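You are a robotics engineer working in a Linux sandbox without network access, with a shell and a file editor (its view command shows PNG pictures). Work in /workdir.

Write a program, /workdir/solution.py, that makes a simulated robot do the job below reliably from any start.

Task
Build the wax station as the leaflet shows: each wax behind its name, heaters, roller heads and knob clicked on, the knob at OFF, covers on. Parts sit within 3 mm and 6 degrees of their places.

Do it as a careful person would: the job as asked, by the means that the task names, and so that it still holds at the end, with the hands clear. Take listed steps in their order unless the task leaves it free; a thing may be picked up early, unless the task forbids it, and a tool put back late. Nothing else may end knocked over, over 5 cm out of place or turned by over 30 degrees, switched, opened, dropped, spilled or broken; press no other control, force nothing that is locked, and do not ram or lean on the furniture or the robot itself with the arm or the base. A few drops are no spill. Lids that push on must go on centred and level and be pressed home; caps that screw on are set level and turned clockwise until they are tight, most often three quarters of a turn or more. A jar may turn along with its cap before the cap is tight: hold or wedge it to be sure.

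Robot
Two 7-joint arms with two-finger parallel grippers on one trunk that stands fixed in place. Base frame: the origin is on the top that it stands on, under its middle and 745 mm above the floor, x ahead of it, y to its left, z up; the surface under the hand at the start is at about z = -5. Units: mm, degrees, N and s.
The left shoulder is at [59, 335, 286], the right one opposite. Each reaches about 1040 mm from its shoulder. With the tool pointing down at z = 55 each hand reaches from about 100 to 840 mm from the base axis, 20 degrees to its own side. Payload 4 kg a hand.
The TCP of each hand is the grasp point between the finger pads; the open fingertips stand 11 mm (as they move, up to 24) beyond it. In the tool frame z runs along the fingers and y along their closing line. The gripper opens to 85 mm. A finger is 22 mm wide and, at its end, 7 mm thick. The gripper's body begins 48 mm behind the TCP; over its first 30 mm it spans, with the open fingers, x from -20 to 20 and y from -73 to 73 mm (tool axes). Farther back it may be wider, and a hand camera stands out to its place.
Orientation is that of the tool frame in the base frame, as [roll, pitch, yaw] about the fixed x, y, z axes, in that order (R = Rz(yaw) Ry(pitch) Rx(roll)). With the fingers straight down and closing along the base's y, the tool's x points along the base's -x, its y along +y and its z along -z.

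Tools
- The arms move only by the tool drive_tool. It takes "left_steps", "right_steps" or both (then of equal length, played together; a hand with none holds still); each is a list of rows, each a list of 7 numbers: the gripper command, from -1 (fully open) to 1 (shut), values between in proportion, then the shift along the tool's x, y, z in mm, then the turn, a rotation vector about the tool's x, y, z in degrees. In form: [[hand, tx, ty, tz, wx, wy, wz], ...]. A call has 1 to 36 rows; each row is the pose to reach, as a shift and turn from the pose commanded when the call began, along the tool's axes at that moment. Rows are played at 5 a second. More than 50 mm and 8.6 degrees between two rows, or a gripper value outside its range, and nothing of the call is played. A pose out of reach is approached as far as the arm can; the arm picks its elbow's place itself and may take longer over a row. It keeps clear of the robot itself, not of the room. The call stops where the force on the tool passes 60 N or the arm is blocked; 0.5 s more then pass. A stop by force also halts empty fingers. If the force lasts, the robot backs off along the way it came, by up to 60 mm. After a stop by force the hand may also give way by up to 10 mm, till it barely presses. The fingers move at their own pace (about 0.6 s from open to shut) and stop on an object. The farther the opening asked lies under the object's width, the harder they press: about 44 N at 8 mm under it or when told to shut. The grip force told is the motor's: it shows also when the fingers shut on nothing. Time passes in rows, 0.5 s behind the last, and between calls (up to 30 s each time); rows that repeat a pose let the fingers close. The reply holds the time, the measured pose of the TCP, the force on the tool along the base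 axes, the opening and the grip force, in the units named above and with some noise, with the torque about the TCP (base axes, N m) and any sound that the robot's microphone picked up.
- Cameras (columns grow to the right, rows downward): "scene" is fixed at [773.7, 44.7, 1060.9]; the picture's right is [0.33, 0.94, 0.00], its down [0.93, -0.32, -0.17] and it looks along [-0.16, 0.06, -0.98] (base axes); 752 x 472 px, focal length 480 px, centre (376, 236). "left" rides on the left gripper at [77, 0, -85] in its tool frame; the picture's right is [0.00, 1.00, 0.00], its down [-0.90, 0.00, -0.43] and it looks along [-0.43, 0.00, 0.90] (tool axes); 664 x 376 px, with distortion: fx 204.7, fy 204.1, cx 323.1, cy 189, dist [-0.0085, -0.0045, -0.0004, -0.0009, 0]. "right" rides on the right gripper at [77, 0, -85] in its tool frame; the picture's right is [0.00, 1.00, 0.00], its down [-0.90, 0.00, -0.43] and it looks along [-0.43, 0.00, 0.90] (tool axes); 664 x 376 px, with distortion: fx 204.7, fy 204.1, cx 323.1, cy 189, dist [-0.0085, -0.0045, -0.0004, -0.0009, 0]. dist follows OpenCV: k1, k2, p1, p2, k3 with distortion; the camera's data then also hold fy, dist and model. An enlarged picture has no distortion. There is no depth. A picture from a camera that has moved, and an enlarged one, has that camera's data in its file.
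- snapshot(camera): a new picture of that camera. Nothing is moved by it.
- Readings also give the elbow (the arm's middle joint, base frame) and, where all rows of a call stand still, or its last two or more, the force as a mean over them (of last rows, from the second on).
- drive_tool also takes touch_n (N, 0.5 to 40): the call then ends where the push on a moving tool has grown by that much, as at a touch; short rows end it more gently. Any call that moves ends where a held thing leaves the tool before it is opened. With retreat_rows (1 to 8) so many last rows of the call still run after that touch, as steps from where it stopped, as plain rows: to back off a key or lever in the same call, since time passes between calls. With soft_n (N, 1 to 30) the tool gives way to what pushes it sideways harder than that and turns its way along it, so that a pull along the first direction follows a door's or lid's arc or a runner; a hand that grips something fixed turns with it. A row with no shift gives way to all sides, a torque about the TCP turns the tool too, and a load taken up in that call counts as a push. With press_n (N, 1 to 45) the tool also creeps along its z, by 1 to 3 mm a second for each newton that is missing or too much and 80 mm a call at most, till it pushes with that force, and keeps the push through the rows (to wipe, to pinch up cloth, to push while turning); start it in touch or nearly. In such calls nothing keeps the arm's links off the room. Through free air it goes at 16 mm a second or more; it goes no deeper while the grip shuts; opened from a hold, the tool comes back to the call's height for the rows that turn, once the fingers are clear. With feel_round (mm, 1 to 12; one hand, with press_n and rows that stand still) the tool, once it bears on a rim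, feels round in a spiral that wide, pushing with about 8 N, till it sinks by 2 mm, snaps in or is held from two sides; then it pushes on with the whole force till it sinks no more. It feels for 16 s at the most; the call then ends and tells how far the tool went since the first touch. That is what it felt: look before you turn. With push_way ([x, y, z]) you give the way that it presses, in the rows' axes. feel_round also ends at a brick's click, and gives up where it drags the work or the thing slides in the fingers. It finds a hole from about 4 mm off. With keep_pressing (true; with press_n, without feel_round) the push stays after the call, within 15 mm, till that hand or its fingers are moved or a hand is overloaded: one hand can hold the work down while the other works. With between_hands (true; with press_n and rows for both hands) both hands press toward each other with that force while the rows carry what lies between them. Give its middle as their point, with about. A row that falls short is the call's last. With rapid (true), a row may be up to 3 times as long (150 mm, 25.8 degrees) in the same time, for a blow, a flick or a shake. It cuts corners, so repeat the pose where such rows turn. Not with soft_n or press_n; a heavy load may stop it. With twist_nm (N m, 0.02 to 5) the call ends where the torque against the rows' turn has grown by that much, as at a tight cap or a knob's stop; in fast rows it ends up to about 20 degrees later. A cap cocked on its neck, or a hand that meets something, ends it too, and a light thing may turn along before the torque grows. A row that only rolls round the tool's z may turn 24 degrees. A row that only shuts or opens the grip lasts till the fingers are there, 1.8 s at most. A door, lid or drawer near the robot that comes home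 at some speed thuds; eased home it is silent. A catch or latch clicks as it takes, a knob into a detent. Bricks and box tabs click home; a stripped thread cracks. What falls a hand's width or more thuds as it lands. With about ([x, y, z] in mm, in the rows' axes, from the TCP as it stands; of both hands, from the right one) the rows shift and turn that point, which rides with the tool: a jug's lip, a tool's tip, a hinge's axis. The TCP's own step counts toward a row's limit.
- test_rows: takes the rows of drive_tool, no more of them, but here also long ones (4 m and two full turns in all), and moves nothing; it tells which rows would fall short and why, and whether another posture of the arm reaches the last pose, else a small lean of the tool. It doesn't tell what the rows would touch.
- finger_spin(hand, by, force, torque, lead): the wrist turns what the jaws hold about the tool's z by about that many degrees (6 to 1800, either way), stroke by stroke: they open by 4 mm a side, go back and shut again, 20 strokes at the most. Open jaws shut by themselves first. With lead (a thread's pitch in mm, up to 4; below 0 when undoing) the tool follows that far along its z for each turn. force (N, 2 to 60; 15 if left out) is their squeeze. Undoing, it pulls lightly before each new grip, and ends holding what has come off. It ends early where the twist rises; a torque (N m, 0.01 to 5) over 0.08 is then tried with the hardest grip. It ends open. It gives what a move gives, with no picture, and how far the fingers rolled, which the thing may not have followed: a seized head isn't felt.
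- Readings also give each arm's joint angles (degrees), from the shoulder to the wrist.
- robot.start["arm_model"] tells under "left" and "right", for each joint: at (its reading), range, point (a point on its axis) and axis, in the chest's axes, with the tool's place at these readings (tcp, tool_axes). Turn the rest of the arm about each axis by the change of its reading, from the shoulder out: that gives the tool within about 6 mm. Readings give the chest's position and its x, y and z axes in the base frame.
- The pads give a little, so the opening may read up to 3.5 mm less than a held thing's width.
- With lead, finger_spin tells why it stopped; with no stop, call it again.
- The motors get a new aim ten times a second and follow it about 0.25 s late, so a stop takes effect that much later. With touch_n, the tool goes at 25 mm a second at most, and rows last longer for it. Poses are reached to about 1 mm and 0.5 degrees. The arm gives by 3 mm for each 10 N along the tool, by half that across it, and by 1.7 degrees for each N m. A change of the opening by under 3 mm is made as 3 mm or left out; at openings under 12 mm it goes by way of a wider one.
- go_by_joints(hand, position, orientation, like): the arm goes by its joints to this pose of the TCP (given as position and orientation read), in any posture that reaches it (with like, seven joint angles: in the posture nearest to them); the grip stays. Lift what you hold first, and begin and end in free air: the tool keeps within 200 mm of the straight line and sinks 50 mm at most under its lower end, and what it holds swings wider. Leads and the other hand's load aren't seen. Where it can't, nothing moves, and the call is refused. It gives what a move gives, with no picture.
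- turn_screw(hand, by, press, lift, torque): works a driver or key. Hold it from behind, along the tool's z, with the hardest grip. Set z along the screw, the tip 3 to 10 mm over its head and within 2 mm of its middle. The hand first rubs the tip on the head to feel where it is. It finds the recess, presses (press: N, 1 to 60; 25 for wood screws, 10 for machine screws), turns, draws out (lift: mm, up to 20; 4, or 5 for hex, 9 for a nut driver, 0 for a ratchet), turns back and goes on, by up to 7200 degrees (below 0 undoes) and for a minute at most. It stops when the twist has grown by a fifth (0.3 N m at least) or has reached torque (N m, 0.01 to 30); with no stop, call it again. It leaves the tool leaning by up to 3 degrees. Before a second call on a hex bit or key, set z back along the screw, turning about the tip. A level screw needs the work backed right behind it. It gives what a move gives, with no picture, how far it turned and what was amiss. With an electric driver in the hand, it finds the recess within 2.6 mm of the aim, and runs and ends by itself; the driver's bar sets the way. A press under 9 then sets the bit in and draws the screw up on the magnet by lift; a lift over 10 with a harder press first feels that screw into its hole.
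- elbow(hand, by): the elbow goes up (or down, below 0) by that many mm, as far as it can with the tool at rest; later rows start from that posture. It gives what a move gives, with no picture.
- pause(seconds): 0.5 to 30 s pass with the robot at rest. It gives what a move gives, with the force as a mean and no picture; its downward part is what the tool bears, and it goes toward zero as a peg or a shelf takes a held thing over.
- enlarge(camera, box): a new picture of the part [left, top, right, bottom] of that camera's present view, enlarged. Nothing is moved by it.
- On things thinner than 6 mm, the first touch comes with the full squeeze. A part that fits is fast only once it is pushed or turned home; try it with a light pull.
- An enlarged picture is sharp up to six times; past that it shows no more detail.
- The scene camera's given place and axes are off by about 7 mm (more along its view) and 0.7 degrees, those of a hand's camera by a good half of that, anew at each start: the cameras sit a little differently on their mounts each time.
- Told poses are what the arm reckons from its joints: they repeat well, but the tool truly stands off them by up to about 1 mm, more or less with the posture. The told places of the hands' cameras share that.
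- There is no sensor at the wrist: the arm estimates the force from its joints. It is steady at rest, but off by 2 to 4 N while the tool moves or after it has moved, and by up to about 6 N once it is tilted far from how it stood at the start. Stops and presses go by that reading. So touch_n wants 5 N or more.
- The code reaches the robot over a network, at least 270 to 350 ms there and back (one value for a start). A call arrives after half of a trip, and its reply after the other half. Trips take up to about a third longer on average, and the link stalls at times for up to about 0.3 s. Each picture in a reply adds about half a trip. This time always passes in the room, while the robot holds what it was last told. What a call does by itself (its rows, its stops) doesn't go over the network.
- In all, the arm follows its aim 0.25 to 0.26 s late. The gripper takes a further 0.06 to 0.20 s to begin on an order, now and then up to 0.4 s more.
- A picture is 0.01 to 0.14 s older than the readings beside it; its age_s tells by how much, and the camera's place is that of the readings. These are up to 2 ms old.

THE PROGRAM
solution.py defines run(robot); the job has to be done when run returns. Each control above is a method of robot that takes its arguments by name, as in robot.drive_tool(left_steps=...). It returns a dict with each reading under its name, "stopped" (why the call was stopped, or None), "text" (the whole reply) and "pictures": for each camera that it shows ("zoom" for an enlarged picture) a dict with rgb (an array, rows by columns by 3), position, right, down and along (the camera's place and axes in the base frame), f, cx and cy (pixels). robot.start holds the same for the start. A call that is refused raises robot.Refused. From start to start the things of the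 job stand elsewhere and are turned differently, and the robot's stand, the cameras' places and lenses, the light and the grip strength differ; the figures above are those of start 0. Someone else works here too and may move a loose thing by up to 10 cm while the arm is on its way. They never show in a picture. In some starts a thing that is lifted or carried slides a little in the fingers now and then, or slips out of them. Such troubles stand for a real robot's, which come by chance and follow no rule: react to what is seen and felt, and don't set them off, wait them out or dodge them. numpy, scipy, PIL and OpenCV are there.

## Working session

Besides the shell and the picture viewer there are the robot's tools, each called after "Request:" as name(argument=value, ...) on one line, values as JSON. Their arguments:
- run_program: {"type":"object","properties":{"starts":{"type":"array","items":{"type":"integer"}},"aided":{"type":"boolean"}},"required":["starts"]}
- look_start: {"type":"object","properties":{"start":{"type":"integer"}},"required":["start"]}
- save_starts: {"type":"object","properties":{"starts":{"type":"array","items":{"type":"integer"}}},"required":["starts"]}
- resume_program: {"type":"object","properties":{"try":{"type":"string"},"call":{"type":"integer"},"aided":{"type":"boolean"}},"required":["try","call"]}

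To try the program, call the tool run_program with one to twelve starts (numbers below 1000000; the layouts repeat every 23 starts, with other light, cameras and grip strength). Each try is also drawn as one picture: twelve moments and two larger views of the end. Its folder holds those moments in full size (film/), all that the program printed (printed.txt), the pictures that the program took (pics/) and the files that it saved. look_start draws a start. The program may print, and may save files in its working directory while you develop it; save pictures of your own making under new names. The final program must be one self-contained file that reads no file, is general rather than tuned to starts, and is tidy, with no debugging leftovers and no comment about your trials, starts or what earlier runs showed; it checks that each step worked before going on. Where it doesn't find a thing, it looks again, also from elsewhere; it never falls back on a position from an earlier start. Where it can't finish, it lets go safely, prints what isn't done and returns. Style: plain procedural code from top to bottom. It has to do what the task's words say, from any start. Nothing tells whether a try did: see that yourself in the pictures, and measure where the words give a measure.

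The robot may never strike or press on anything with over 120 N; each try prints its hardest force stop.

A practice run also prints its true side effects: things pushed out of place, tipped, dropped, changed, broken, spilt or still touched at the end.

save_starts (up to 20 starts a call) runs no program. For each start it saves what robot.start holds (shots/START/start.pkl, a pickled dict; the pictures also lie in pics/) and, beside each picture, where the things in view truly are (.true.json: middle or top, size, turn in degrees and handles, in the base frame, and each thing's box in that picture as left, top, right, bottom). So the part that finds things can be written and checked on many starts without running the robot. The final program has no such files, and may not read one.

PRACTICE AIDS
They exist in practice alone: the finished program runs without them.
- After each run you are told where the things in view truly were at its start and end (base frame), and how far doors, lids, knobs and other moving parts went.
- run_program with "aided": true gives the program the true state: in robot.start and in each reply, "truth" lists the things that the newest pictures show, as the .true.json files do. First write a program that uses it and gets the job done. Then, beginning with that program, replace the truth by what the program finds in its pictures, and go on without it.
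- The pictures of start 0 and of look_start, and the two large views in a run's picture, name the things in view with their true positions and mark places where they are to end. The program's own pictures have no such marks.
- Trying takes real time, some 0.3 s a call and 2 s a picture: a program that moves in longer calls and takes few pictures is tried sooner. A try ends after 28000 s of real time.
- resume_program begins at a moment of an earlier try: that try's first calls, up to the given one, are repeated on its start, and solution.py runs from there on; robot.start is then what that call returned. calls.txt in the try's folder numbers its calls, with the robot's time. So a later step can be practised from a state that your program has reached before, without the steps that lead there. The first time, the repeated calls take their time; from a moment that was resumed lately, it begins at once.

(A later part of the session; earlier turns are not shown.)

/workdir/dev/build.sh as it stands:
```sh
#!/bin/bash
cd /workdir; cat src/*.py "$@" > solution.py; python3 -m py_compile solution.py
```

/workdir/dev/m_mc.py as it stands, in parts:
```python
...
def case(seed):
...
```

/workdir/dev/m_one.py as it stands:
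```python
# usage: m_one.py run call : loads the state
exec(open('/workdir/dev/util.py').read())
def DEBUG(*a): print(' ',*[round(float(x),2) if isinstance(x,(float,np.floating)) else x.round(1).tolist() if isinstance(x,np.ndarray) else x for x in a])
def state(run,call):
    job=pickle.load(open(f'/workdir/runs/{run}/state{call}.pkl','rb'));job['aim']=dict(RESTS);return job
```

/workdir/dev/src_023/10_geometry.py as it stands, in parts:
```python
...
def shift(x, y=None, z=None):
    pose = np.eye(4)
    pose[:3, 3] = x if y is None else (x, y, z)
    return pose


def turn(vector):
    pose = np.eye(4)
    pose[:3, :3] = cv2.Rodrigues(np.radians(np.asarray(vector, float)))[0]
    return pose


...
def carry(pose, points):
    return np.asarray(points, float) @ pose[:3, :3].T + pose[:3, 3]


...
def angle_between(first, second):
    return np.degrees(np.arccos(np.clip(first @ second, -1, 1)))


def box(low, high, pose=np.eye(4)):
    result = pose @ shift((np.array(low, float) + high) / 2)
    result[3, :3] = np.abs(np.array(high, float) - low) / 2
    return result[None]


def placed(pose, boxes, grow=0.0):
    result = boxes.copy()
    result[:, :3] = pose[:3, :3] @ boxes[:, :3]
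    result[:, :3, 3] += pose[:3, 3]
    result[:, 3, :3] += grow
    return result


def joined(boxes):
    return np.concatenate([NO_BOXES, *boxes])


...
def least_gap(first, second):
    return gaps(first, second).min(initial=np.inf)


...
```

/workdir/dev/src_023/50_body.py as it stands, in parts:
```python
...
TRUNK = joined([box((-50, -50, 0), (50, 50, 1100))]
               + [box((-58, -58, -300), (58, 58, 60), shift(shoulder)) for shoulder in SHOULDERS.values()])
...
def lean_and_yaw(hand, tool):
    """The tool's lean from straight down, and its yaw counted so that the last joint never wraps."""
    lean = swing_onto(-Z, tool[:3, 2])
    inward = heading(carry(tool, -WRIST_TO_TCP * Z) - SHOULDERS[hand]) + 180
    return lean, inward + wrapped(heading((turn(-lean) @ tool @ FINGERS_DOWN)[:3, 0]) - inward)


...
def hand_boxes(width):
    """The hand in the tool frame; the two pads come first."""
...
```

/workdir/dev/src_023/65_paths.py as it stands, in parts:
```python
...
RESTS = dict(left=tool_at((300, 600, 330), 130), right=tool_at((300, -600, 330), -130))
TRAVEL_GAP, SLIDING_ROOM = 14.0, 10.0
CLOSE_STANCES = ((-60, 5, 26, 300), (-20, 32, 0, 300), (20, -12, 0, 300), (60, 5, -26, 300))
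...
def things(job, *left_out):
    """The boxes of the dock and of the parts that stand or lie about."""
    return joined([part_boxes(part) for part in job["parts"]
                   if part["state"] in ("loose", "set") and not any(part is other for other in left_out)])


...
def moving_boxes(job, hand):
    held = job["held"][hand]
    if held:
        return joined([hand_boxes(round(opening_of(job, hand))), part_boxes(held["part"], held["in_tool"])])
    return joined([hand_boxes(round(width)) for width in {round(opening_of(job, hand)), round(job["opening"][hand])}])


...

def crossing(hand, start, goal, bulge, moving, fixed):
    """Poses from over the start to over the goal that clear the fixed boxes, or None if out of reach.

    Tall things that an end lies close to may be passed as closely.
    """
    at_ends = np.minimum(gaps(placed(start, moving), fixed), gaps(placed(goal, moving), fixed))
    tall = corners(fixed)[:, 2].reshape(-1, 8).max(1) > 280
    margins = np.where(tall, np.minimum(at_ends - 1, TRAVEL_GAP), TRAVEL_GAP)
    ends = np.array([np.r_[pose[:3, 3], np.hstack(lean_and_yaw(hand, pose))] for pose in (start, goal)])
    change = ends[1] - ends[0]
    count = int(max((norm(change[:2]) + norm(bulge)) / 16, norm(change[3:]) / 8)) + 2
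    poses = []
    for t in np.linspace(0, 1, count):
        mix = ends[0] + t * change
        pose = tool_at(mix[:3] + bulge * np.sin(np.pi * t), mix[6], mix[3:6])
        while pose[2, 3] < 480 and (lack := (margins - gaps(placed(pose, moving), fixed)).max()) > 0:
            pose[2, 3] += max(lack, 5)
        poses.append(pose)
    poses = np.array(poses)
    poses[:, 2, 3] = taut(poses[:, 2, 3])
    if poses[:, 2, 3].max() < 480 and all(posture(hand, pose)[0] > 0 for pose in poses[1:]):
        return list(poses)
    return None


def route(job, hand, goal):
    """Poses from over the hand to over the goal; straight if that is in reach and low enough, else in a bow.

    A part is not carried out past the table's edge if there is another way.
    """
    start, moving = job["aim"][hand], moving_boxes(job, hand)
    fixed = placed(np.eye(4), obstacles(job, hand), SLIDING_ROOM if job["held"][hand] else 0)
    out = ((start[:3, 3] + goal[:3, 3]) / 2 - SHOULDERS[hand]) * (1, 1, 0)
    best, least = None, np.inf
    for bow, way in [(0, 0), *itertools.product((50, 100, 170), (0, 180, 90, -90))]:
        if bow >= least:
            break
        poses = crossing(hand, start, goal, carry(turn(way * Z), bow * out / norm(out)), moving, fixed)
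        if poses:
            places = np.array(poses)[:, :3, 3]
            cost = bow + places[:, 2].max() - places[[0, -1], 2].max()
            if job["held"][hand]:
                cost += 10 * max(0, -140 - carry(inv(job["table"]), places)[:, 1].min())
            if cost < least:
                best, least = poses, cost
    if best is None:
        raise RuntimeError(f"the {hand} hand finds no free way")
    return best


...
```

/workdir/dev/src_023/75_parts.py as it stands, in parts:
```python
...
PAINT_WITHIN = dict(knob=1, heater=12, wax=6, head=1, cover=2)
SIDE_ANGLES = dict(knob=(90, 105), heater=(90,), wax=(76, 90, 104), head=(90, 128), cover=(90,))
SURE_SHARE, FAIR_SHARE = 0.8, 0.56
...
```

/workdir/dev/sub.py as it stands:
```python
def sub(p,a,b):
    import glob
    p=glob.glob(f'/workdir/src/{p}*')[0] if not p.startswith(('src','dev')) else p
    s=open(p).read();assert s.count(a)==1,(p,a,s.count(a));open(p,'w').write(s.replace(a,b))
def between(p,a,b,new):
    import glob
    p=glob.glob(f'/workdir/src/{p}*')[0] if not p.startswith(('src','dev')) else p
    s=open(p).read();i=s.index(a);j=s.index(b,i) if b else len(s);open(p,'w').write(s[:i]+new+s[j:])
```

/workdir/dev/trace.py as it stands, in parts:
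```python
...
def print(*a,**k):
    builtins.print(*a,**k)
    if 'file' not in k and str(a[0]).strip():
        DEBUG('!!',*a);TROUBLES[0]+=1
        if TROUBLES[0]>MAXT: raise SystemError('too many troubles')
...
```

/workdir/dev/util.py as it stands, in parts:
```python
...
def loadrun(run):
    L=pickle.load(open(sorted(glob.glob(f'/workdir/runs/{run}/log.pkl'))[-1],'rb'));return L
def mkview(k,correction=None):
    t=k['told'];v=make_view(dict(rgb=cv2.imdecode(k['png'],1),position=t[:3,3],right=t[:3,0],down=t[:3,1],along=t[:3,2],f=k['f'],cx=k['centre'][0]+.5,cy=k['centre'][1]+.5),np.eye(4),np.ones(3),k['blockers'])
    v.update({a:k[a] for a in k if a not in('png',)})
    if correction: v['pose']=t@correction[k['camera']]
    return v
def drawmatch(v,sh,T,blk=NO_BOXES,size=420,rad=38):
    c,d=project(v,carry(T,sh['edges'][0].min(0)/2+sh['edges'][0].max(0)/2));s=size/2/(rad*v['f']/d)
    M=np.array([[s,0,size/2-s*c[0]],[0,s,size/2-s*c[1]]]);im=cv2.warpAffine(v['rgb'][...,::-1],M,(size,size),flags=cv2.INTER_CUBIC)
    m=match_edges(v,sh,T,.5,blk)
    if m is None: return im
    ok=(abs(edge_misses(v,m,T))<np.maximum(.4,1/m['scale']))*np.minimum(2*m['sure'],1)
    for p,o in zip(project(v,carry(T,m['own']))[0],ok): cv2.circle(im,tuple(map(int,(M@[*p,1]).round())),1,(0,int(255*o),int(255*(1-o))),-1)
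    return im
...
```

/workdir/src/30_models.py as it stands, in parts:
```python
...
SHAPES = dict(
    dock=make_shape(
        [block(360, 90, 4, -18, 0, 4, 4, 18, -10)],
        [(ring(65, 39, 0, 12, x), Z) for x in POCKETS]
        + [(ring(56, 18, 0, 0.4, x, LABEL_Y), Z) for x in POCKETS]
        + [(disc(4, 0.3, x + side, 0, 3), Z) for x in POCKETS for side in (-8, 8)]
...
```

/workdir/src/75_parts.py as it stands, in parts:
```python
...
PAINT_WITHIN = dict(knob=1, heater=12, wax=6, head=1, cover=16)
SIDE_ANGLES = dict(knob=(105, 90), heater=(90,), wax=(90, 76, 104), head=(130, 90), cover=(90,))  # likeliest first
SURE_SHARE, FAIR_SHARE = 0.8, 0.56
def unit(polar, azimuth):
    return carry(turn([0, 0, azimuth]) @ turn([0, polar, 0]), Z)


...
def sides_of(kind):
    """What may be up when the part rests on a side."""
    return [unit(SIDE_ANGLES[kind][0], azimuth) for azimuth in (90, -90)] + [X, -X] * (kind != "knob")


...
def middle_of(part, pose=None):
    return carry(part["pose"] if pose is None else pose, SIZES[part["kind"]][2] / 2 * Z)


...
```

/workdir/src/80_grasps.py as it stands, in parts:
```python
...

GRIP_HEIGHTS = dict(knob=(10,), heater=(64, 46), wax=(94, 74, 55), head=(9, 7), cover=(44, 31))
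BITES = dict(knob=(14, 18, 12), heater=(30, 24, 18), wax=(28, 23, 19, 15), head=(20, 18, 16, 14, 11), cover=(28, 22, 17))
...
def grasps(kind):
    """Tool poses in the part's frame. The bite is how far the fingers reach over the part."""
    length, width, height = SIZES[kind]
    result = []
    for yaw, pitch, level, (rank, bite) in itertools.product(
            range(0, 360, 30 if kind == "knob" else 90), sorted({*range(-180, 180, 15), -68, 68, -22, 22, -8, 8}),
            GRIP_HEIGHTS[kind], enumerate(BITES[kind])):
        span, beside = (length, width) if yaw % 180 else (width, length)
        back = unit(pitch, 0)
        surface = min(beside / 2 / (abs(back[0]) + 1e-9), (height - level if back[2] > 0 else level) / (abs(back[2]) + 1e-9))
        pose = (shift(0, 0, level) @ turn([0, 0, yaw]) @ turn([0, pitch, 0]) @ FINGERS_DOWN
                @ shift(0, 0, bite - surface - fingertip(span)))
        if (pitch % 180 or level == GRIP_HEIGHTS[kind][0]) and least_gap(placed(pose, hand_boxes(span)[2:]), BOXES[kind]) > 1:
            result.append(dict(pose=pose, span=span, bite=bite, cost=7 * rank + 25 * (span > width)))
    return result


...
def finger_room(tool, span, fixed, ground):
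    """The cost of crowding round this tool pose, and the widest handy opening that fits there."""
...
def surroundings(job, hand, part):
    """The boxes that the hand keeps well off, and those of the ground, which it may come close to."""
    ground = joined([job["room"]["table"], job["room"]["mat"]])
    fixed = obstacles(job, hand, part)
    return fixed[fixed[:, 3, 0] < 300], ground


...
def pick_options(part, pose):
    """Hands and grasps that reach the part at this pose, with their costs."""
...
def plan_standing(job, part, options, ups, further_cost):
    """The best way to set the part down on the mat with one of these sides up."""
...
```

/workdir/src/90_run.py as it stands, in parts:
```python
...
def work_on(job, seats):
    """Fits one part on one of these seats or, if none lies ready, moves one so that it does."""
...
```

```bash
cd /workdir; python3 dev/an.py 024_start5 | grep -v "no roller head can" | awk '!/roller head [012] / || $NF>0.55' | cut -c1-120 | head -90
```

```text
== 024_start5 
c106 v27 t232 check knob [0.2 -0.2 -0.5 0.0 -0.0 6.6] 0.86
c108 v28 t234 check knob [0.1 0.0 -0.9 0.0 -0.0 -5.2] 0.8
c113 v29 t246 note DROP knob 10 17
c113 v29 t246 !! the knob slipped out of the fingers.
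c123 v34 t261 knob 0 [574.2 118.0 8.5] 0.29 0.97 0.73
c123 v34 t261 PLAN move knob left 28.9 [50, 50] 14 [0.0 0.0 150.0] [-56.8 100.1 -19.9 -0.0 0.0 -0.0]
c126 v35 t272 check knob [0.3 -0.2 -0.1 -0.0 0.0 -3.3] 0.84
c145 v40 t313 check knob [0.2 -0.3 0.0 -0.0 0.0 3.4] 0.91
c152 v42 t325 note DROP knob 8 13
c152 v42 t325 !! the knob slipped out of the fingers.
c162 v47 t340 knob 1 [436.3 187.3 12.2] 92.05 0.9 0.7
c162 v47 t340 PLAN move knob left 130.69 [39.0, 50] 12 [-69.7 40.3 103.4] [165.4 101.7 -15.8 16.7 8.7 59.5]
c164 v48 t348 check knob [-0.1 -0.2 -0.1 0.1 0.3 -0.0] 0.58
c169 v49 t357 !! the fingers missed the knob.
c179 v54 t371 knob 1 [436.5 192.1 11.9] 89.84 0.88 0.68
c179 v54 t371 PLAN move knob left 187.95 [39.0, 50] 12 [-69.7 40.3 103.4] [91.4 102.6 -15.5 17.6 4.5 29.7]
c182 v55 t380 check knob [0.3 -0.0 -1.0 0.1 0.1 -0.0] 0.56
c187 v56 t389 !! the fingers missed the knob.
c197 v61 t403 knob 1 [438.7 199.0 11.7] 90.22 0.86 0.67
c197 v61 t403 PLAN move knob left 253.71 [36, 50] 12 [-69.7 40.3 103.4] [91.3 102.7 -15.4 17.6 4.8 29.7]
c200 v62 t412 check knob [0.5 -0.0 -1.0 0.1 0.4 -0.0] 0.57
c205 v63 t421 !! the fingers missed the knob.
c216 v68 t437 knob 1 [439.3 205.0 11.7] 90.09 0.85 0.65
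c216 v68 t437 PLAN move knob left 254.5 [36, 50] 12 [-69.7 40.3 103.4] [91.1 103.3 -15.4 17.6 4.5 29.9]
c224 v70 t455 !! the fingers missed the knob.
c234 v75 t469 knob 1 [441.6 210.3 11.9] 89.85 0.84 0.65
c234 v75 t469 PLAN move knob left 254.19 [36, 50] 12 [-69.7 40.3 103.4] [91.0 103.4 -15.7 17.6 4.8 29.9]
c237 v76 t479 check knob [0.5 -0.1 -0.7 0.2 -0.1 0.0] 0.55
c242 v77 t489 !! the fingers missed the knob.
c253 v82 t505 knob 1 [444.2 213.9 12.1] 97.73 0.85 0.65
c253 v82 t505 PLAN move knob left 171.35 [44, 50] 12 [-90.7 52.4 90.7] [171.8 110.8 -3.7 102.3 -27.0 -20.8]
c258 v83 t520 check knob [0.0 -0.2 -0.3 0.2 0.5 -0.0] 0.45
c258 v83 t520 !! the knob is not where it was.
c269 v88 t537 knob 1 [444.3 213.9 11.8] 97.42 0.85 0.66
c269 v88 t537 PLAN move knob left 234.04 [44, 50] 12 [-90.7 52.4 90.7] [171.7 110.9 -3.7 102.3 -27.0 -20.8]
c273 v89 t550 check knob [0.4 -0.1 -0.1 0.1 0.2 -0.0] 0.43
c275 v90 t552 check knob [-0.2 0.2 0.2 0.1 -0.0 -0.1] 0.56
c278 v90 t558 !! the fingers missed the knob.
c288 v95 t573 dock [-0.4 -0.2 -0.8 -0.0 0.0 0.5] 0.46
c289 v96 t573 knob 1 [445.8 216.1 11.6] 90.41 0.89 0.7
c289 v96 t573 PLAN move knob left 469.39 [36, 50] 12 [-61.8 35.7 107.1] [165.9 105.9 -19.8 -0.0 0.1 61.1]
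c297 v98 t599 !! the fingers missed the knob.
c308 v103 t615 knob 2 [448.6 220.6 11.2] 79.24 0.71 0.51
c366 v119 t730 knob 1 [448.8 219.5 12.4] 89.45 0.74 0.55
c366 v119 t730 knob 1 [448.8 219.5 12.4] 89.45 0.74 0.55
c415 v139 t824 honey wax 0 [275.5 346.2 46.2] 0.26 0.96 0.76
c415 v139 t824 rose wax 0 [457.9 277.0 54.4] 0.26 0.99 0.8
c415 v139 t824 aloe wax 0 [264.2 268.4 45.7] 0.26 0.91 0.76
c415 v139 t824 azure wax 0 [656.6 285.3 46.7] 0.26 1.01 0.8
c415 v139 t824 heater 0 [397.1 -214.7 40.3] 0.26 1.02 0.79
c415 v139 t824 heater 0 [472.1 -212.8 40.7] 0.26 1.17 0.93
c415 v139 t824 heater 0 [399.8 -306.8 40.5] 0.26 1.04 0.84
c415 v139 t824 heater 0 [474.8 -304.6 40.7] 0.26 1.18 0.95
c415 v139 t824 cover 0 [527.4 294.1 28.9] 0.26 0.89 0.66
c415 v139 t824 cover 0 [525.2 370.7 29.0] 0.26 0.93 0.7
c415 v139 t824 cover 0 [589.7 372.9 28.9] 0.26 0.99 0.76
c415 v139 t824 cover 0 [592.8 281.0 28.6] 0.26 1.02 0.78
c415 v139 t824 roller head 0 [542.0 -210.8 9.6] 0.26 0.87 0.63
c415 v139 t824 roller head 0 [544.8 -302.7 9.9] 0.26 0.93 0.69
c415 v139 t824 roller head 0 [609.7 -300.8 10.2] 0.26 0.83 0.6
c415 v139 t824 roller head 0 [607.0 -209.1 9.9] 0.26 0.86 0.62
c415 v139 t824 knob 1 [448.9 219.6 11.8] 90.42 0.76 0.56
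c415 v139 t824 PLAN move knob left 399.9 [36, 50] 12 [-76.5 44.2 99.7] [163.8 109.7 -15.5 16.3 9.6 60.3]
c418 v140 t859 check knob [0.1 -0.1 -0.5 -0.2 1.6 -0.1] 0.57
c423 v141 t868 !! the fingers missed the knob.
c435 v146 t886 knob 1 [450.5 221.7 12.0] 89.6 0.92 0.72
c435 v146 t886 PLAN move knob left 407.25 [39.0, 50] 12 [-76.5 44.2 99.7] [163.5 110.5 -15.6 16.2 9.6 60.5]
c439 v147 t899 check knob [0.1 -0.1 -0.2 0.2 0.1 0.0] 0.56
c444 v148 t908 !! the fingers missed the knob.
c454 v153 t924 knob 1 [455.7 225.4 12.4] 90.59 0.92 0.72
c466 v156 t953 note DROP heater 9 22
c466 v156 t953 !! the heater slipped out of the fingers.
c484 v161 t984 neighbour roller head 0.22 [1.1 0.3 0.0]
c484 v161 t984 neighbour roller head 0.1 [0.5 -0.1 0.0]
c484 v161 t984 sits heater [0.0 -0.5 2.5 0.2 -0.1 -1.2] 0.18 0.06
c484 v161 t984 heater 0 [480.4 -188.2 125.8] 0.26 1.1 0.88
c484 v161 t984 roller head 0 [542.3 -210.6 10.3] 0.26 0.88 0.64
c484 v161 t984 note UNMATCHED roller head [544.0, -304.0, 10.0] 0
c545 v177 t1130 roller head 0 [544.9 -302.6 9.7] 0.26 0.94 0.7
c595 v190 t1225 note DROP heater 5 12
c595 v190 t1225 !! the heater slipped out of the fingers.
c606 v195 t1243 neighbour roller head 0.27 [-0.3 0.0 -0.0]
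c606 v195 t1243 heater 1 [488.0 -171.2 27.7] 91.24 0.91 0.72
c606 v195 t1243 roller head 0 [542.2 -210.7 9.7] 0.26 0.9 0.67
c617 v198 t1269 note DROP heater 5 15
c617 v198 t1269 !! the heater slipped out of the fingers.
c627 v203 t1284 heater 0 [406.1 -277.6 29.9] 90.04 1.14 0.95
c627 v203 t1284 PLAN move heater right 145.36 [84, 84] 18 [-46.7 46.7 80.9] [-35.2 104.6 -20.0 -0.0 0.0 -58.3]
c666 v213 t1358 PLAN move heater right 26.49 [58, 58] 30 [142.8 -0.0 109.6] [-295.0 50.6 12.8 -109.4 -31.0 -109.4]
```

```bash
cd /workdir && sed -n '165,170p;183,187p' runs/024_start5/mycalls.txt | cut -c1-170; cat > /tmp/a.py <<'E'
exec(open('/workdir/dev/m_one.py').read())
L=loadrun('024_start5');J=pickle.loads(L['views'][49]['state']);K=[p for p in J['parts'] if p['kind']=='knob'][0];c=middle_of(K)
print(carry(inv(J['table']),c),K['pose'][:3,2])
V=[mkview(L['views'][n]) for n in (43,44,45,46,47,48,49,51)]
cv2.imwrite('pics/b3.png',np.vstack([np.hstack([drawmatch(v,SHAPES['knob'],K['pose'],size=280,rad=40) for v in V[i:i+4]]) for i in (0,4)]))
E
python3 /tmp/a.py
```

```text
165 349.6 drive_tool left 4 {} [431.8, 154.7, 51.1] [-144.8, 20.5, -33.8] F [0.6, -1.2, -2.1] w 38.8 j [47, 52, 1, 94, 32, 66, -28] 
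166 enlarge {'camera': 'left', 'box': [139, 102, 503, 308]} view 49
167 352.4 drive_tool left 7 {'touch_n': 7.0} [434.2, 169.5, 32.8] [-145.3, 20.3, -33.0] F [2.8, -1.9, -1.6] w 38.8 j [46, 53, 1, 95, 33, 63, -29] 
168 354.0 drive_tool left 2 {} [435.7, 166.5, 37.7] [-145.2, 20.0, -33.1] F [2.7, -3.7, 7.8] w 12.8 j [46, 52, 1, 95, 33, 64, -29] 
169 356.6 drive_tool left 2 {} [435.5, 166.5, 38.2] [-145.1, 20.0, -33.1] F [0.3, -0.2, -1.9] w 38.8 j [46, 52, 1, 95, 33, 64, -29] 
170 358.3 drive_tool left 4 {} [430.6, 141.7, 67.7] [-145.2, 20.3, -32.8] F [0.8, -0.4, -1.7] w 38.8 j [48, 50, 0, 91, 31, 70, -27] 
183 382.6 drive_tool left 4 {} [428.2, 162.8, 52.7] [-147.4, 18.9, -40.4] F [0.7, -0.8, -2.1] w 39.2 j [51, 48, 6, 101, 32, 58, -24] 
184 enlarge {'camera': 'left', 'box': [138, 101, 502, 308]} view 56
185 385.4 drive_tool left 7 {'touch_n': 7.0} [433.1, 176.4, 33.6] [-147.4, 18.9, -40.4] F [3.1, -1.4, -0.8] w 39.2 j [50, 50, 6, 102, 33, 54, -24] 
186 386.8 drive_tool left 2 {} [434.8, 173.8, 38.4] [-147.2, 18.7, -40.0] F [1.4, -2.3, 8.8] w 12.8 j [50, 49, 6, 102, 33, 55, -24] 
187 389.3 drive_tool left 2 {} [434.7, 173.6, 38.9] [-147.2, 18.7, -40.0] F [0.1, -0.5, -0.7] w 39.2 j [50, 49, 6, 102, 33, 55, -24] 
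[156.18  54.33  22.5 ] [ 0.69 -0.72 -0.04]
```

View /workdir/pics/b3.png

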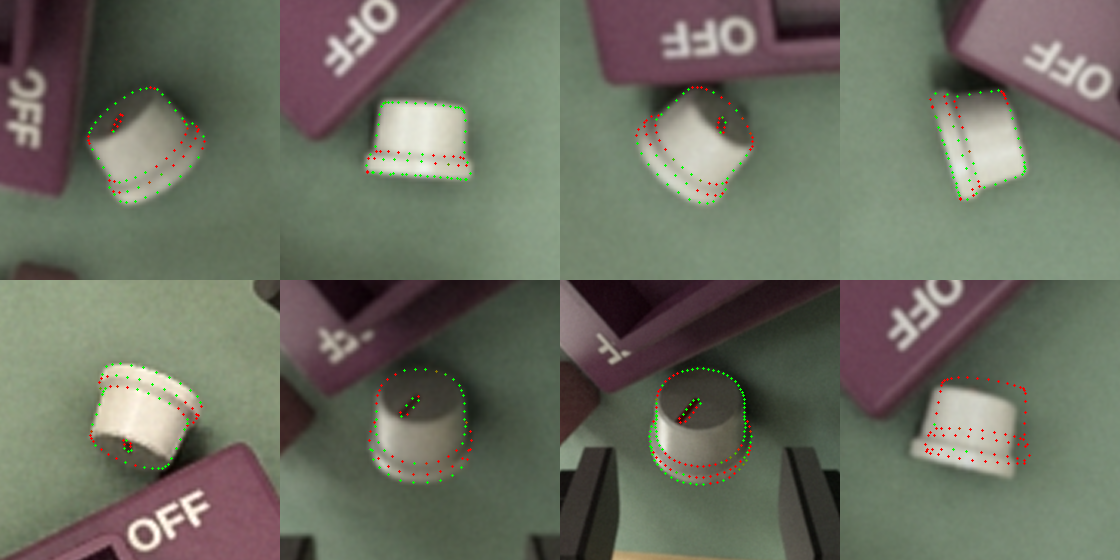

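```bash
cd /workdir && for d in runs/02[124]*; do for c in $(grep " hold knob" $d/debug.txt | cut -d' ' -f1 | tr -d c); do echo -n "$(sed -n "$((c-1))p" $d/mycalls.txt | grep -o ' w [0-9.]*')"; done; echo -n ";"; done; echo; grep -h "knob [12] " runs/02[34]*/debug.txt | awk '$NF>0.6{printf "%s/%s ",$(NF-2),$NF}'; echo; python3 dev/an.py 024_start5 | grep -v "no roller head can" | awk '!/ [012] \[/ || ($NF>0.55 && !/ 0 \[/)' | cut -c1-110 | awk -F'[c ]' '$2>666'
```

```text
 w 27.2; w 26.6 w 26.6; w 26.8; w 26.9; w 27.0 w 27.4; w 27.4; w 27.3; w 26.8; w 27.2; w 27.4; w 27.3; w 27.1; w 26.9; w 26.7 w 26.7 w 27.3; w 26.8 w 29.2 w 27.2;
104.48/0.63 88.76/0.65 92.05/0.7 89.84/0.68 90.22/0.67 90.09/0.65 89.85/0.65 97.73/0.65 97.42/0.66 90.41/0.7 89.6/0.72 90.59/0.72 90.49/0.66 90.12/0.65 90.05/0.66 90.27/0.67 
c681 v218 t1386 PLAN move heater right 85.75 [58, 58] 30 [90.0 -0.0 155.9] [-283.1 47.2 -19.2 0.0 0.0 31.7]
c697 v223 t1417 check heater [1.2 -2.2 0.4 -0.0 -0.0 1.1] 0.53
c697 v223 t1417 !! the heater is not where it was.
c742 v236 t1498 note DROP rose wax 2 17
c742 v236 t1498 !! the rose wax slipped out of the fingers.
c752 v241 t1513 neighbour knob 0.17 [0.7 -0.2 0.0]
c752 v241 t1513 knob 1 [455.9 225.7 12.2] 90.49 0.85 0.66
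c781 v250 t1574 note DROP azure wax 10 15
c781 v250 t1574 !! the azure wax slipped out of the fingers.
c791 v255 t1588 azure wax 1 [596.4 118.3 22.8] 90.13 0.96 0.76
c841 v267 t1700 PLAN fit azure wax azure right 103.28 [44, 44] 28 [46.6 -0.0 173.9]
c859 v272 t1742 touch [-1.7 -0.0 -0.4 0.2 0.3 -0.1]
c864 v273 t1749 sits azure wax [1.1 1.1 -0.0 -0.0 -0.0 0.4] 0.5 0.5
c877 v277 t1777 sits azure wax [-2.9 0.3 0.9 0.0 -0.0 -0.5] 0.6 0.88
c877 v277 t1777 !! the azure wax is not home.
c885 v280 t1793 hold azure wax [0.3 -0.3 0.2 0.0 0.0 0.1] [4.7 3.8 3.2 2.5 2.3 2.3]
c908 v286 t1839 note DROP roller head 3 22
c908 v286 t1839 !! the roller head slipped out of the fingers.
c952 v299 t1922 note DROP roller head 7 17
c952 v299 t1922 !! the roller head slipped out of the fingers.
c971 v307 t1956 note DROP roller head 8 19
c971 v307 t1956 !! the roller head slipped out of the fingers.
c980 v312 t1969 neighbour roller head 0.3 [1.2 -1.0 0.0]
c990 v315 t1992 note DROP roller head 9 16
c990 v315 t1992 !! the roller head slipped out of the fingers.
c1000 v320 t2007 note UNMATCHED roller head [1215.0, 104.0, -740.0] 132
c1109 v356 t2250 roller head 1 [613.9 -145.6 7.7] 130.17 1.06 0.87
c1109 v356 t2250 knob 1 [455.8 225.3 11.3] 90.12 0.85 0.65
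c1109 v356 t2250 PLAN move roller head right 164.81 [69, 69] 11 [-69.3 69.3 69.3] [-322.9 -103.9 -13.9 25.3 -2
c1127 v361 t2317 PLAN fit roller head aloe right 57.67 [32.0, 43] 18 [0.0 0.0 180.0]
c1149 v366 t2356 PLAN move roller head left 196.85 [69, 69] 11 [-58.1 -58.1 -75.7] [-235.8 52.8 -14.7 25.3 7.2
c1157 v367 t2379 check roller head [-0.1 -1.1 -0.6 -0.9 0.4 -0.3] 0.52
c1172 v371 t2406 check roller head [-0.4 -0.3 0.1 -0.0 -0.0 -0.6] 0.59
c1215 v381 t2491 note UNMATCHED roller head [1215.0, 104.0, -740.0] 132
c1322 v417 t2732 knob 1 [455.9 225.5 11.5] 90.05 0.86 0.66
c1342 v422 t2802 note UNMATCHED roller head [1215.0, 104.0, -740.0] 132
c1441 v458 t3017 knob 1 [455.8 225.5 11.5] 90.27 0.86 0.67
c1488 v473 t3137 note DROP cover 8 18
c1488 v473 t3137 !! the cover slipped out of the fingers.
c1498 v478 t3151 cover 1 [428.8 461.9 7.1] 91.21 1.01 0.81
c1498 v478 t3151 roller head 1 [523.0 126.2 160.4] 90.73 0.73 0.56
c1498 v478 t3151 note UNMATCHED roller head [1215.0, 104.0, -740.0] 132
c1508 v481 t3180 note DROP cover 8 16
c1508 v481 t3180 !! the cover slipped out of the fingers.
c1517 v486 t3192 neighbour roller head 0.19 [-0.5 -0.4 -0.0]
c1517 v486 t3192 cover 1 [581.9 279.7 28.1] 87.99 0.95 0.76
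c1517 v486 t3192 note UNMATCHED roller head [1215.0, 104.0, -740.0] 132
c1517 v486 t3192 PLAN move cover left 102.49 [52, 52] 28 [-90.0 0.0 155.9] [295.1 -61.2 -18.8 -0.0 -0.0 -178.4
c1555 v497 t3298 sits cover [-1.7 0.0 -0.1 -0.0 0.0 -0.3] 0.63 1.0
c1555 v497 t3298 PLAN move cover left 123.23 [78, 78] 22 [-46.7 -46.7 -80.9] [365.9 90.8 -18.3 -0.0 -0.0 -88.4
c1597 v510 t3381 dock [-0.3 -0.4 -0.0 -0.0 0.0 -0.4] 0.67
c1608 v512 t3408 !! Not done: knob at OFF, roller head at HONEY.
```

```bash
cd /workdir && python3 dev/an.py 024_start13 | awk '!/ [012] \[/ || ($NF>0.55)' | grep -v "slipped out" | cut -c1-110 | awk -F'[c ]' '$2>300'; python3 dev/an.py 024_start2 | awk '!/ [012] \[/ || ($NF>0.55)' | grep -v "slipped out"| cut -c1-110
```

```text
c315 v87 t629 note DROP azure wax 11 13
c324 v92 t642 sits azure wax [1.6 2.6 0.3 -0.1 -0.0 0.3] 0.15 0.0
c324 v92 t642 azure wax 1 [325.4 -47.9 10.5] 85.93 1.04 0.88
c342 v98 t678 PLAN move azure wax left 120.09 [70, 70] 23 [-35.2 -35.2 -84.9] [93.0 100.2 -20.0 0.0 0.0 60.0]
c374 v107 t742 slid azure wax [-0.5 -0.2 -5.3 -0.1 0.1 -0.0] [4.6 6.1 5.8 4.7 3.7 4.6]
c376 v108 t745 slid azure wax [-0.5 -0.1 -5.4 -0.1 0.1 -0.1] [3.4 6.0 5.7 4.7 3.7 3.8]
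c391 v112 t775 note DROP roller head 10 19
c401 v117 t790 roller head 0 [595.7 -389.6 10.6] 132.57 1.07 0.88
c421 v122 t827 PLAN fit roller head aloe right 59.34 [69, 63] 20 [0.0 0.0 90.0]
c431 v125 t844 note DROP roller head 4 19
c440 v130 t857 roller head 0 [557.1 -387.5 13.1] 0.16 1.01 0.77
c440 v130 t857 PLAN fit roller head aloe right 59.13 [69, 63] 20 [0.0 0.0 90.0]
c444 v132 t866 check roller head [-0.1 -0.0 -0.1 -0.0 -0.0 0.0] 0.04
c444 v132 t866 !! the roller head is not where it was.
c453 v137 t880 roller head 0 [558.9 -334.2 13.1] 0.16 1.06 0.82
c473 v142 t915 PLAN fit roller head rose right 72.26 [69, 63] 18 [0.0 0.0 90.0]
c495 v147 t952 PLAN move roller head right 47.38 [69, 69] 20 [-100.8 100.8 41.8] [-241.0 -99.6 -3.1 97.5 97.5 
c511 v152 t982 PLAN move roller head right 169.27 [69, 69] 11 [-58.1 -58.1 -75.7] [-152.9 102.9 -15.1 23.6 -13
c532 v157 t1026 check roller head [-0.8 1.0 -0.3 -0.0 -0.0 0.3] 0.32
c532 v157 t1026 !! the roller head is not where it was.
c542 v162 t1042 roller head 0 [410.6 -247.6 13.2] 0.16 0.96 0.73
c575 v170 t1107 note DROP cover 8 25
c598 v175 t1153 cover 0 [505.0 169.4 30.9] 89.47 0.94 0.76
c608 v178 t1174 note DROP cover 2 24
c626 v183 t1206 cover 0 [531.3 263.8 32.7] 0.16 1.08 0.84
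c654 v192 t1261 note DROP cover 2 19
c664 v197 t1276 cover 1 [670.3 273.1 12.7] 95.19 0.89 0.71
c683 v203 t1311 PLAN fit cover aloe left 126.15 [52, 52] 22 [46.6 -0.0 173.9]
c690 v205 t1323 check cover [-1.0 0.3 -0.4 0.4 0.5 -0.2] 0.57
c707 v209 t1356 PLAN move cover left 47.15 [78, 78] 28 [-69.3 69.3 69.3] [337.5 -99.8 -3.8 69.3 69.3 69.3]
c721 v214 t1383 PLAN move cover left 110.3 [78, 78] 28 [-35.2 -35.2 -84.9] [343.5 -99.8 -19.1 -0.0 0.0 -90.0]
c726 v215 t1396 check cover [-0.1 -0.0 -1.0 0.5 -0.6 -0.2] 0.52
c728 v216 t1398 check cover [-0.4 0.6 0.0 -4.9 -0.1 1.5] 0.76
c742 v220 t1429 check cover [0.6 3.2 0.0 -0.0 -0.0 -3.1] 0.92
c769 v229 t1482 !! The wax station is built.
== 024_start2 
c105 v29 t230 note DROP knob 3 8
c115 v34 t245 knob 0 [592.2 43.8 13.0] 0.13 0.92 0.69
c115 v34 t245 PLAN move knob left 27.59 [50, 50] 14 [0.0 0.0 90.0] [92.9 99.4 -20.3 0.0 0.0 30.0]
c124 v37 t268 note DROP knob 11 13
c134 v42 t282 knob 0 [411.1 28.6 13.2] 0.13 1.01 0.77
c136 v43 t288 check knob [0.2 0.2 -0.3 0.0 0.0 3.1] 0.77
c209 v60 t417 note DROP heater 10 12
c220 v65 t435 sits heater [0.5 0.6 1.5 0.0 -0.0 -1.5] 0.14 0.19
c220 v65 t435 heater 0 [588.7 -122.5 45.6] 179.7 1.12 0.93
c231 v68 t461 note DROP heater 10 15
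c241 v73 t477 heater 1 [376.5 -191.3 22.2] 90.28 1.15 0.96
c241 v73 t477 PLAN move heater left 129.27 [84, 84] 30 [-46.7 46.7 80.9] [-207.0 100.4 -20.9 -0.0 0.0 -120.0]
c290 v83 t587 PLAN move heater right 95.65 [58, 58] 30 [166.3 -0.0 68.9] [-143.4 79.1 12.2 -110.4 -29.7 -110.3
c308 v88 t626 PLAN move heater right 84.14 [58, 58] 30 [90.0 -0.0 155.9] [-131.6 100.4 -19.8 -0.0 0.0 -149.9]
c313 v89 t637 check heater [-0.8 -0.1 -4.2 -0.1 -2.2 0.0] 0.98
c327 v93 t661 check heater [0.3 0.4 0.6 -0.0 0.0 -0.9] 0.48
c327 v93 t661 !! the heater is not where it was.
c337 v98 t677 heater 0 [382.4 -196.0 45.2] 0.13 1.2 0.96
c350 v102 t703 slid heater [0.8 -0.1 -12.5 -0.1 0.1 -0.2] [2.6 3.4 7.2 5.9 5.9 5.9]
c352 v103 t706 slid heater [0.7 -0.1 -12.5 -0.1 0.1 -0.2] [2.6 3.7 7.2 5.9 5.9 4.2]
c372 v106 t747 note DROP aloe wax 8 15
c381 v111 t759 aloe wax 1 [490.8 182.1 15.4] 89.94 1.04 0.86
c390 v114 t780 note DROP rose wax 5 17
c399 v119 t794 rose wax 0 [432.3 62.4 59.6] 0.13 1.04 0.85
c452 v137 t897 PLAN move aloe wax right 31.67 [20, 20] None [-15.8 118.9 119.0] [243.1 17.4 -6.9 66.4 73.8 74.
c486 v143 t982 aloe wax 1 [504.4 219.7 15.1] 89.89 1.02 0.84
c486 v143 t982 PLAN move aloe wax right 48.65 [20, 20] None [-46.1 93.9 65.6] [279.6 35.8 -7.9 68.8 70.2 70.7]
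c509 v149 t1042 aloe wax 1 [501.3 259.2 15.1] 89.87 1.04 0.85
c509 v149 t1042 PLAN fit aloe wax aloe left 175.2 [70, 64] 19 [-23.5 -23.5 -87.8]
c524 v154 t1074 slid aloe wax [0.2 3.6 -7.3 2.8 -0.1 -0.1] [4.1 5.2 4.9 6.1 6.1 4.3]
c524 v154 t1074 dock [0.1 -0.1 0.1 0.0 -0.0 -0.0] 0.68
c526 v155 t1076 slid aloe wax [0.2 4.1 -7.3 3.1 -0.1 -0.0] [3.9 4.7 4.4 5.5 5.5 5.6]
c532 v156 t1089 dock [-0.0 0.4 0.4 -0.0 -0.0 -0.2] 0.66
c546 v159 t1120 note DROP roller head 8 20
c556 v164 t1136 sits roller head [0.3 2.8 1.0 0.0 -0.0 -1.9] 0.21 0.12
c556 v164 t1136 roller head 0 [461.6 -298.0 12.4] 130.49 1.06 0.86
c565 v167 t1154 note DROP roller head 2 21
c575 v172 t1170 roller head 0 [565.6 -398.4 15.3] 0.13 0.97 0.73
c590 v177 t1200 slid roller head [1.8 0.2 -0.6 -0.0 0.0 0.1] [6.3 5.5 5.4 4.1 4.2 4.0]
c609 v180 t1234 note DROP roller head 3 16
c619 v185 t1249 roller head 0 [572.2 -299.1 15.4] 0.13 0.94 0.71
c662 v195 t1330 PLAN move roller head right 178.2 [69, 69] 11 [-69.3 69.3 69.3] [-76.2 100.5 -14.3 25.0 -25.0 
c719 v208 t1452 note DROP cover 8 24
c728 v213 t1464 cover 1 [416.1 166.4 20.1] 87.86 0.86 0.68
c738 v216 t1487 note DROP cover 5 21
c747 v221 t1500 neighbour cover 0.18 [-1.3 -2.2 -0.1]
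c747 v221 t1500 cover 1 [600.4 153.6 19.1] 93.26 0.85 0.75
c747 v221 t1500 cover 1 [700.5 171.2 11.2] 88.91 0.83 0.64
c756 v224 t1525 note DROP cover 7 23
c765 v229 t1538 cover 0 [603.5 161.0 65.9] 0.13 1.11 0.88
c782 v235 t1574 PLAN move cover left 107.68 [78, 78] 28 [-35.2 35.2 84.9] [117.8 100.3 -19.8 0.0 0.1 60.1]
c785 v236 t1584 check cover [1.1 0.1 -4.4 3.9 -0.4 -0.8] 0.89
c785 v236 t1584 !! something was moved.
c785 v236 t1584 PLAN move cover left 118.54 [78, 78] 22 [-35.2 35.2 84.9] [117.8 100.3 -19.8 0.0 0.1 60.1]
c828 v247 t1671 PLAN move cover right 134.91 [78, 78] 22 [-35.2 -35.2 -84.9] [267.7 -74.8 -19.9 -0.0 0.1 -0.0]
c860 v253 t1744 !! the cover is not where it was.
c871 v258 t1761 cover 0 [598.5 186.6 32.0] 179.09 0.94 0.77
c871 v258 t1761 PLAN move cover left 50.59 [78, 78] 28 [-69.3 69.3 69.3] [336.8 -100.1 -5.5 69.3 69.4 69.3]
c878 v261 t1776 hold cover [0.2 -5.1 -2.4 -0.5 -0.1 -0.1] [6.6 6.9 6.6 4.1 5.3 4.6]
c886 v263 t1792 PLAN move cover left 109.01 [78, 78] 28 [-35.2 35.2 84.9] [367.7 -100.1 -20.8 -0.1 0.0 -89.9]
c888 v264 t1796 check cover [1.0 -0.7 -4.2 3.6 -0.0 -0.9] 0.86
c888 v264 t1796 !! something was moved.
c888 v264 t1796 PLAN move cover left 113.42 [78, 78] 28 [-35.2 35.2 84.9] [367.7 -100.1 -20.8 -0.1 0.0 -89.9]
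c925 v275 t1866 PLAN move cover left 86.46 [52, 52] 28 [0.0 135.0 0.0] [295.0 -59.3 8.6 23.5 -87.7 23.6]
c935 v278 t1888 note DROP cover 6 16
c944 v283 t1901 cover 0 [605.4 185.6 32.8] 179.11 0.92 0.75
c944 v283 t1901 PLAN move cover left 86.6 [52, 52] 28 [0.0 135.0 0.0] [294.6 -59.7 8.1 23.6 -87.7 23.6]
c947 v284 t1913 check cover [-0.4 -0.1 -0.2 0.3 -0.6 -0.5] 0.59
c962 v288 t1942 check cover [0.4 0.8 -0.4 0.4 0.8 -0.3] 0.56
c962 v288 t1942 PLAN fit cover azure right 120.41 [52, 52] 28 [46.6 -0.0 173.9]
c987 v294 t1998 dock [0.1 1.5 -0.1 -0.0 0.0 -0.4] 0.66
c987 v294 t1998 sits cover [0.7 -1.9 0.1 0.0 -0.1 0.4] 0.81 1.0
c988 v295 t1998 sits cover [2.7 -2.1 -0.1 0.0 0.2 0.8] 0.81 1.0
c988 v295 t1998 !! the cover is not home.
c991 v296 t2004 dock [1.0 -2.5 0.1 0.0 -0.0 0.6] 0.88
c1000 v299 t2023 check cover [-1.0 0.4 -0.3 -0.0 0.0 0.9] 0.48
c1000 v299 t2023 !! the cover is not where it was.
c1015 v305 t2054 !! The wax station is built.
```

```bash
cd /workdir && cat > /tmp/e.py <<'E'
exec(open('/workdir/dev/sub.py').read())
sub('80','''        back = unit(pitch, 0)
''','''        if kind == "knob":  # The pads have to reach past the axis of a round part.
            beside = 16
        back = unit(pitch, 0)
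''')
sub('75','knob=(105, 90)','knob=(90, 105)')
E
python3 /tmp/e.py; (timeout 550 python3 dev/m_mc.py knob 50 > /tmp/o1 2>&1 &  timeout 550 python3 dev/m_mc.py knob 100 50 > /tmp/o2 2>&1; wait); cat /tmp/o1 /tmp/o2 | cut -c1-300 | tail -30
```

```text
1 (array([118., -82., -10.]), 180, 11) ['push', 'push', '!no knob can be taken']
19 (array([166., -79.,  -5.]), 90, 9) ['up', '!the left hand finds no free way']
32 (array([191., -95., -10.]), 180, 24) ['push', 'up:cover', '!no knob can be taken']
knob {'': 9, 'push push !no knob can be taken': 1, 'push lay up': 4, 'up': 21, 'lay up': 7, 'push up': 4, 'up !the left hand finds no free way': 1, 'push up:cover !no knob can be taken': 1, 'push push up:wax lay up': 1, 'up:cover lay up': 1} worst 5 s
knob {'': 6, 'up': 26, 'push up': 7, 'lay up': 8, 'up:wax lay up': 1, 'push lay up': 1, 'push push lay up': 1} worst 5 s
```

```bash
cd /workdir && cat > /tmp/a.py <<'E'
import sys;sys.argv[1:]=['knob'];LIB=1
exec(open('/workdir/dev/m_mc.py').read())
LOG=[]
_r=route
def route(job,hand,goal):
    global LAST;LAST=hand,job['aim'][hand],goal,job['held'][hand] is not None;return _r(job,hand,goal)
job,P,seats=case(19)
try:
    work_on(job,seats);work_on(job,seats)
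except RuntimeError: pass
h,a,b,held=LAST;print(h,held)
for p in (a,b): print(p[:3,3],lean_and_yaw(h,p),posture(h,p)[0],posture(h,p)[2],[round(posture(h,shift(0,0,z)@p)[0]) for z in range(0,300,30)])
_p=posture
def posture(h,t):
    r=_p(h,t);print(t[:3,3].round(),round(r[0]),end='; ');return (1,)
crossing(h,a,b,0*Z,moving_boxes(job,h),joined([things(job),*job['room'].values(),TRUNK]));posture=_p
print()
for s in (1,32):
    job,P,seats=case(s)
    try:
        for _ in range(4): work_on(job,seats)
    except RuntimeError: pass
    O=pick_options(P,P['pose']);from collections import Counter
    print(s,middle_of(P),Counter((round(angle_between(o['grasp']['pose'][:3,2],-Z)),o['grasp']['bite']) for o in O if finger_room(P['pose']@o['grasp']['pose'],30,*surroundings(job,o['hand'],P))[1]))
    print(plan_standing(job,P,O,sides_of('knob'),lambda p:0) is not None)
E
python3 /tmp/a.py
```

```text
left False
[ 347.9  -100.25   65.57] (array([ 46.56, -32.98,   0.  ]), np.float64(234.77601451527323)) 16.43344250691628 [  77.89   72.07    0.     53.25   38.68   98.57 -142.67] [16, 15, 13, 11, 8, 6, 3, 0, -3, -6]
[389.21 -41.7  102.36] (array([-0. , -0.1,  0. ]), np.float64(144.73855870116358)) 36.97999477844618 [ 48.52  37.95   0.    93.     0.1   48.98 -13.32] [37, 41, 46, 51, 48, 43, 38, 33, 28, 22]
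[351. -96.  83.] 20; [354. -92.  85.] 24; [357. -88.  86.] 29; [360. -84.  88.] 33; [363. -79.  89.] 37; [366. -75.  91.] 41; [369. -71.  92.] 45; [372. -67.  93.] 49; [374. -63.  95.] 50; [377. -58.  96.] 47; [380. -54.  98.] 44; [383. -50.  99.] 41; [386. -46. 101.] 39; [389. -42. 102.] 37; 
1 [699.27 295.75  12.21] Counter({(165, 14): 18, (165, 12): 18, (180, 14): 11, (180, 12): 11, (150, 14): 8, (150, 12): 8})
False
32 [ 678.92 -133.81   13.35] Counter({(165, 14): 21, (165, 12): 21, (150, 14): 12, (150, 12): 12, (180, 14): 11, (180, 12): 11})
False
```

```bash
cd /workdir && cat > /tmp/e.py <<'E'
exec(open('/workdir/dev/sub.py').read())
sub('80','knob=(10,), heater=(64','knob=(10, 6), heater=(64')
sub('65','def crossing(hand, start, goal, bulge, moving, fixed):','def crossing(hand, start, goal, bulge, moving, fixed, gap):')
sub('65','np.minimum(at_ends - 1, TRAVEL_GAP), TRAVEL_GAP)','np.minimum(at_ends - 1, gap), gap)')
sub('65','def route(job, hand, goal):','def route(job, hand, goal, gap=TRAVEL_GAP):')
sub('65','bow * out / norm(out)), moving, fixed)','bow * out / norm(out)), moving, fixed, gap)')
sub('65','''    if best is None:
        raise RuntimeError(f"the {hand} hand finds no free way")
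    return best
''','''    if best is None and gap <= NARROW_GAP:
        raise RuntimeError(f"the {hand} hand finds no free way")
    return best or route(job, hand, goal, NARROW_GAP)
''')
sub('65','TRAVEL_GAP, SLIDING_ROOM = 14.0, 10.0','TRAVEL_GAP, NARROW_GAP, SLIDING_ROOM = 14.0, 4.0, 10.0')
E
python3 /tmp/e.py; (timeout 550 python3 dev/m_mc.py knob 70 > /tmp/o1 2>&1 &  timeout 550 python3 dev/m_mc.py knob 170 100 > /tmp/o2 2>&1; wait); cat /tmp/o1 /tmp/o2 | cut -c1-300 | tail -30
```

```text
1 (array([118., -82., -10.]), 180, 11) ['push', 'push', '!no knob can be taken']
32 (array([191., -95., -10.]), 180, 24) ['push', 'up:cover', '!no knob can be taken']
knob {'': 11, 'push push !no knob can be taken': 1, 'push lay up': 4, 'up': 34, 'lay up': 11, 'push up': 6, 'push up:cover !no knob can be taken': 1, 'push push up:wax lay up': 1, 'up:cover lay up': 1} worst 4 s
108 (array([139., 179., -18.]), 180, 41) ['push', 'up:wax', '!no knob can be taken']
knob {'up': 29, 'lay up': 13, 'push lay up': 5, '': 11, 'push up:wax !no knob can be taken': 1, 'up:cover up': 1, 'push push up:wax lay up': 1, 'push up': 7, 'up:wax push up': 1, 'up:cover push lay up': 1} worst 5 s
```

```bash
cd /workdir && cat > /tmp/a.py <<'E'
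import sys;sys.argv[1:]=['knob'];LIB=1
exec(open('/workdir/dev/m_mc.py').read())
gr=box((-500,-500,-50),(500,500,0))
for g in grasps('knob')[:len(grasps('knob'))//12]:
    z=g['pose'][:3,2];a=round(np.degrees(np.arctan2(-z[0],-z[2])))
    if abs(a) in(120,135,150) and g['bite']<18:
        o=[]
        for T in (shift(0,0,20)@turn(180*Y),shift(0,0,15)@turn(-np.sign(a)*90*Y)):
            t=T@g['pose'];o+=[round(angle_between(t[:3,2],-Z)),least_gap(placed(t,hand_boxes(30)),gr).round(1),least_gap(placed(t,hand_boxes(30)[4:]),gr).round(1)]
        print(a,g['bite'],*o)
E
python3 /tmp/a.py
```

```text
-150 14 30 2.4 6.0 60 -24.8 -24.8
-150 12 30 4.1 7.7 60 -23.8 -23.8
-150 14 30 2.4 6.0 60 -27.1 -27.1
-150 12 30 4.1 7.7 60 -26.1 -26.1
-135 14 45 0.3 3.9 45 5.3 8.9
-135 12 45 1.7 5.3 45 6.7 10.3
-135 14 45 2.3 5.9 45 3.3 6.9
-135 12 45 3.7 7.3 45 4.7 8.3
-120 14 60 -1.9 1.3 30 5.4 9.0
-120 12 60 -0.9 2.3 30 7.1 10.7
-120 14 60 2.1 5.3 30 5.4 9.0
-120 12 60 3.1 6.3 30 7.1 10.7
120 14 60 -31.0 -31.0 30 5.4 9.0
120 12 60 -30.0 -30.0 30 7.1 10.7
120 14 60 -27.0 -27.0 30 5.4 9.0
120 12 60 -26.0 -26.0 30 7.1 10.7
135 14 45 0.3 3.9 45 5.3 8.9
135 12 45 1.7 5.3 45 6.7 10.3
135 14 45 2.3 5.9 45 3.3 6.9
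135 12 45 3.7 7.3 45 4.7 8.3
150 14 30 2.4 6.0 60 4.2 7.5
150 12 30 4.1 7.7 60 5.2 8.5
150 14 30 2.4 6.0 60 1.9 5.2
150 12 30 4.1 7.7 60 2.9 6.2
```

```bash
cd /workdir && cat > /tmp/e.py <<'E'
exec(open('/workdir/dev/sub.py').read())
sub('75','''    return [unit(SIDE_ANGLES[kind][0], azimuth) for azimuth in (90, -90)] + [X, -X] * (kind != "knob")
''','''    if kind == "knob":
        return [unit(90, azimuth) for azimuth in range(0, 360, 30)]
    return [unit(SIDE_ANGLES[kind][0], azimuth) for azimuth in (90, -90)] + [X, -X]
''')
E
python3 /tmp/e.py; (timeout 550 python3 dev/m_mc.py knob 40 > /tmp/o1 2>&1 &  timeout 550 python3 dev/m_mc.py knob 140 100 > /tmp/o2 2>&1; wait); cat /tmp/o1 /tmp/o2 | cut -c1-300 | tail -30
```

```text
knob {'': 10, 'push lay up': 4, 'lay up': 9, 'up': 15, 'push up': 2} worst 6 s
knob {'up': 17, 'lay up': 11, '': 7, 'push up': 2, 'up:cover push up': 1, 'push lay up': 2} worst 6 s
```

```bash
cd /workdir && cat > dev/x_dropk.py <<'E'
# knob-only drop test (after x_drop.py)
FIT=[False];_fit_on=fit_on
def fit_on(job,plan,seat):
    FIT[0]=True
    try: _fit_on(job,plan,seat)
    finally: FIT[0]=False
def go_to(job,hand,goal):
    if RNG[0] is None: RNG[0]=np.random.default_rng(int(abs(sum(job['robot'].start['left_position'])*10)))
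    H=job['held'][hand]
    ARMED[0]=bool(H) and FIT[0] and DROPS.get(id(H['part']),0)<5
    try: _go_to(job,hand,shift(0,0,30*ARMED[0])@goal)
    finally: ARMED[0]=False
_fill=fill
def fill(job,seats):
    if seats[0]['name']=='knob': _fill(job,seats)
_print=print
def print(*a,**k): _print(*[x[:40] if isinstance(x,str) and x.startswith('Not done') else x for x in a],**k)
E
dev/build.sh dev/trace.py dev/x_drop.py dev/x_dropk.py
```

```text
(no output)
```

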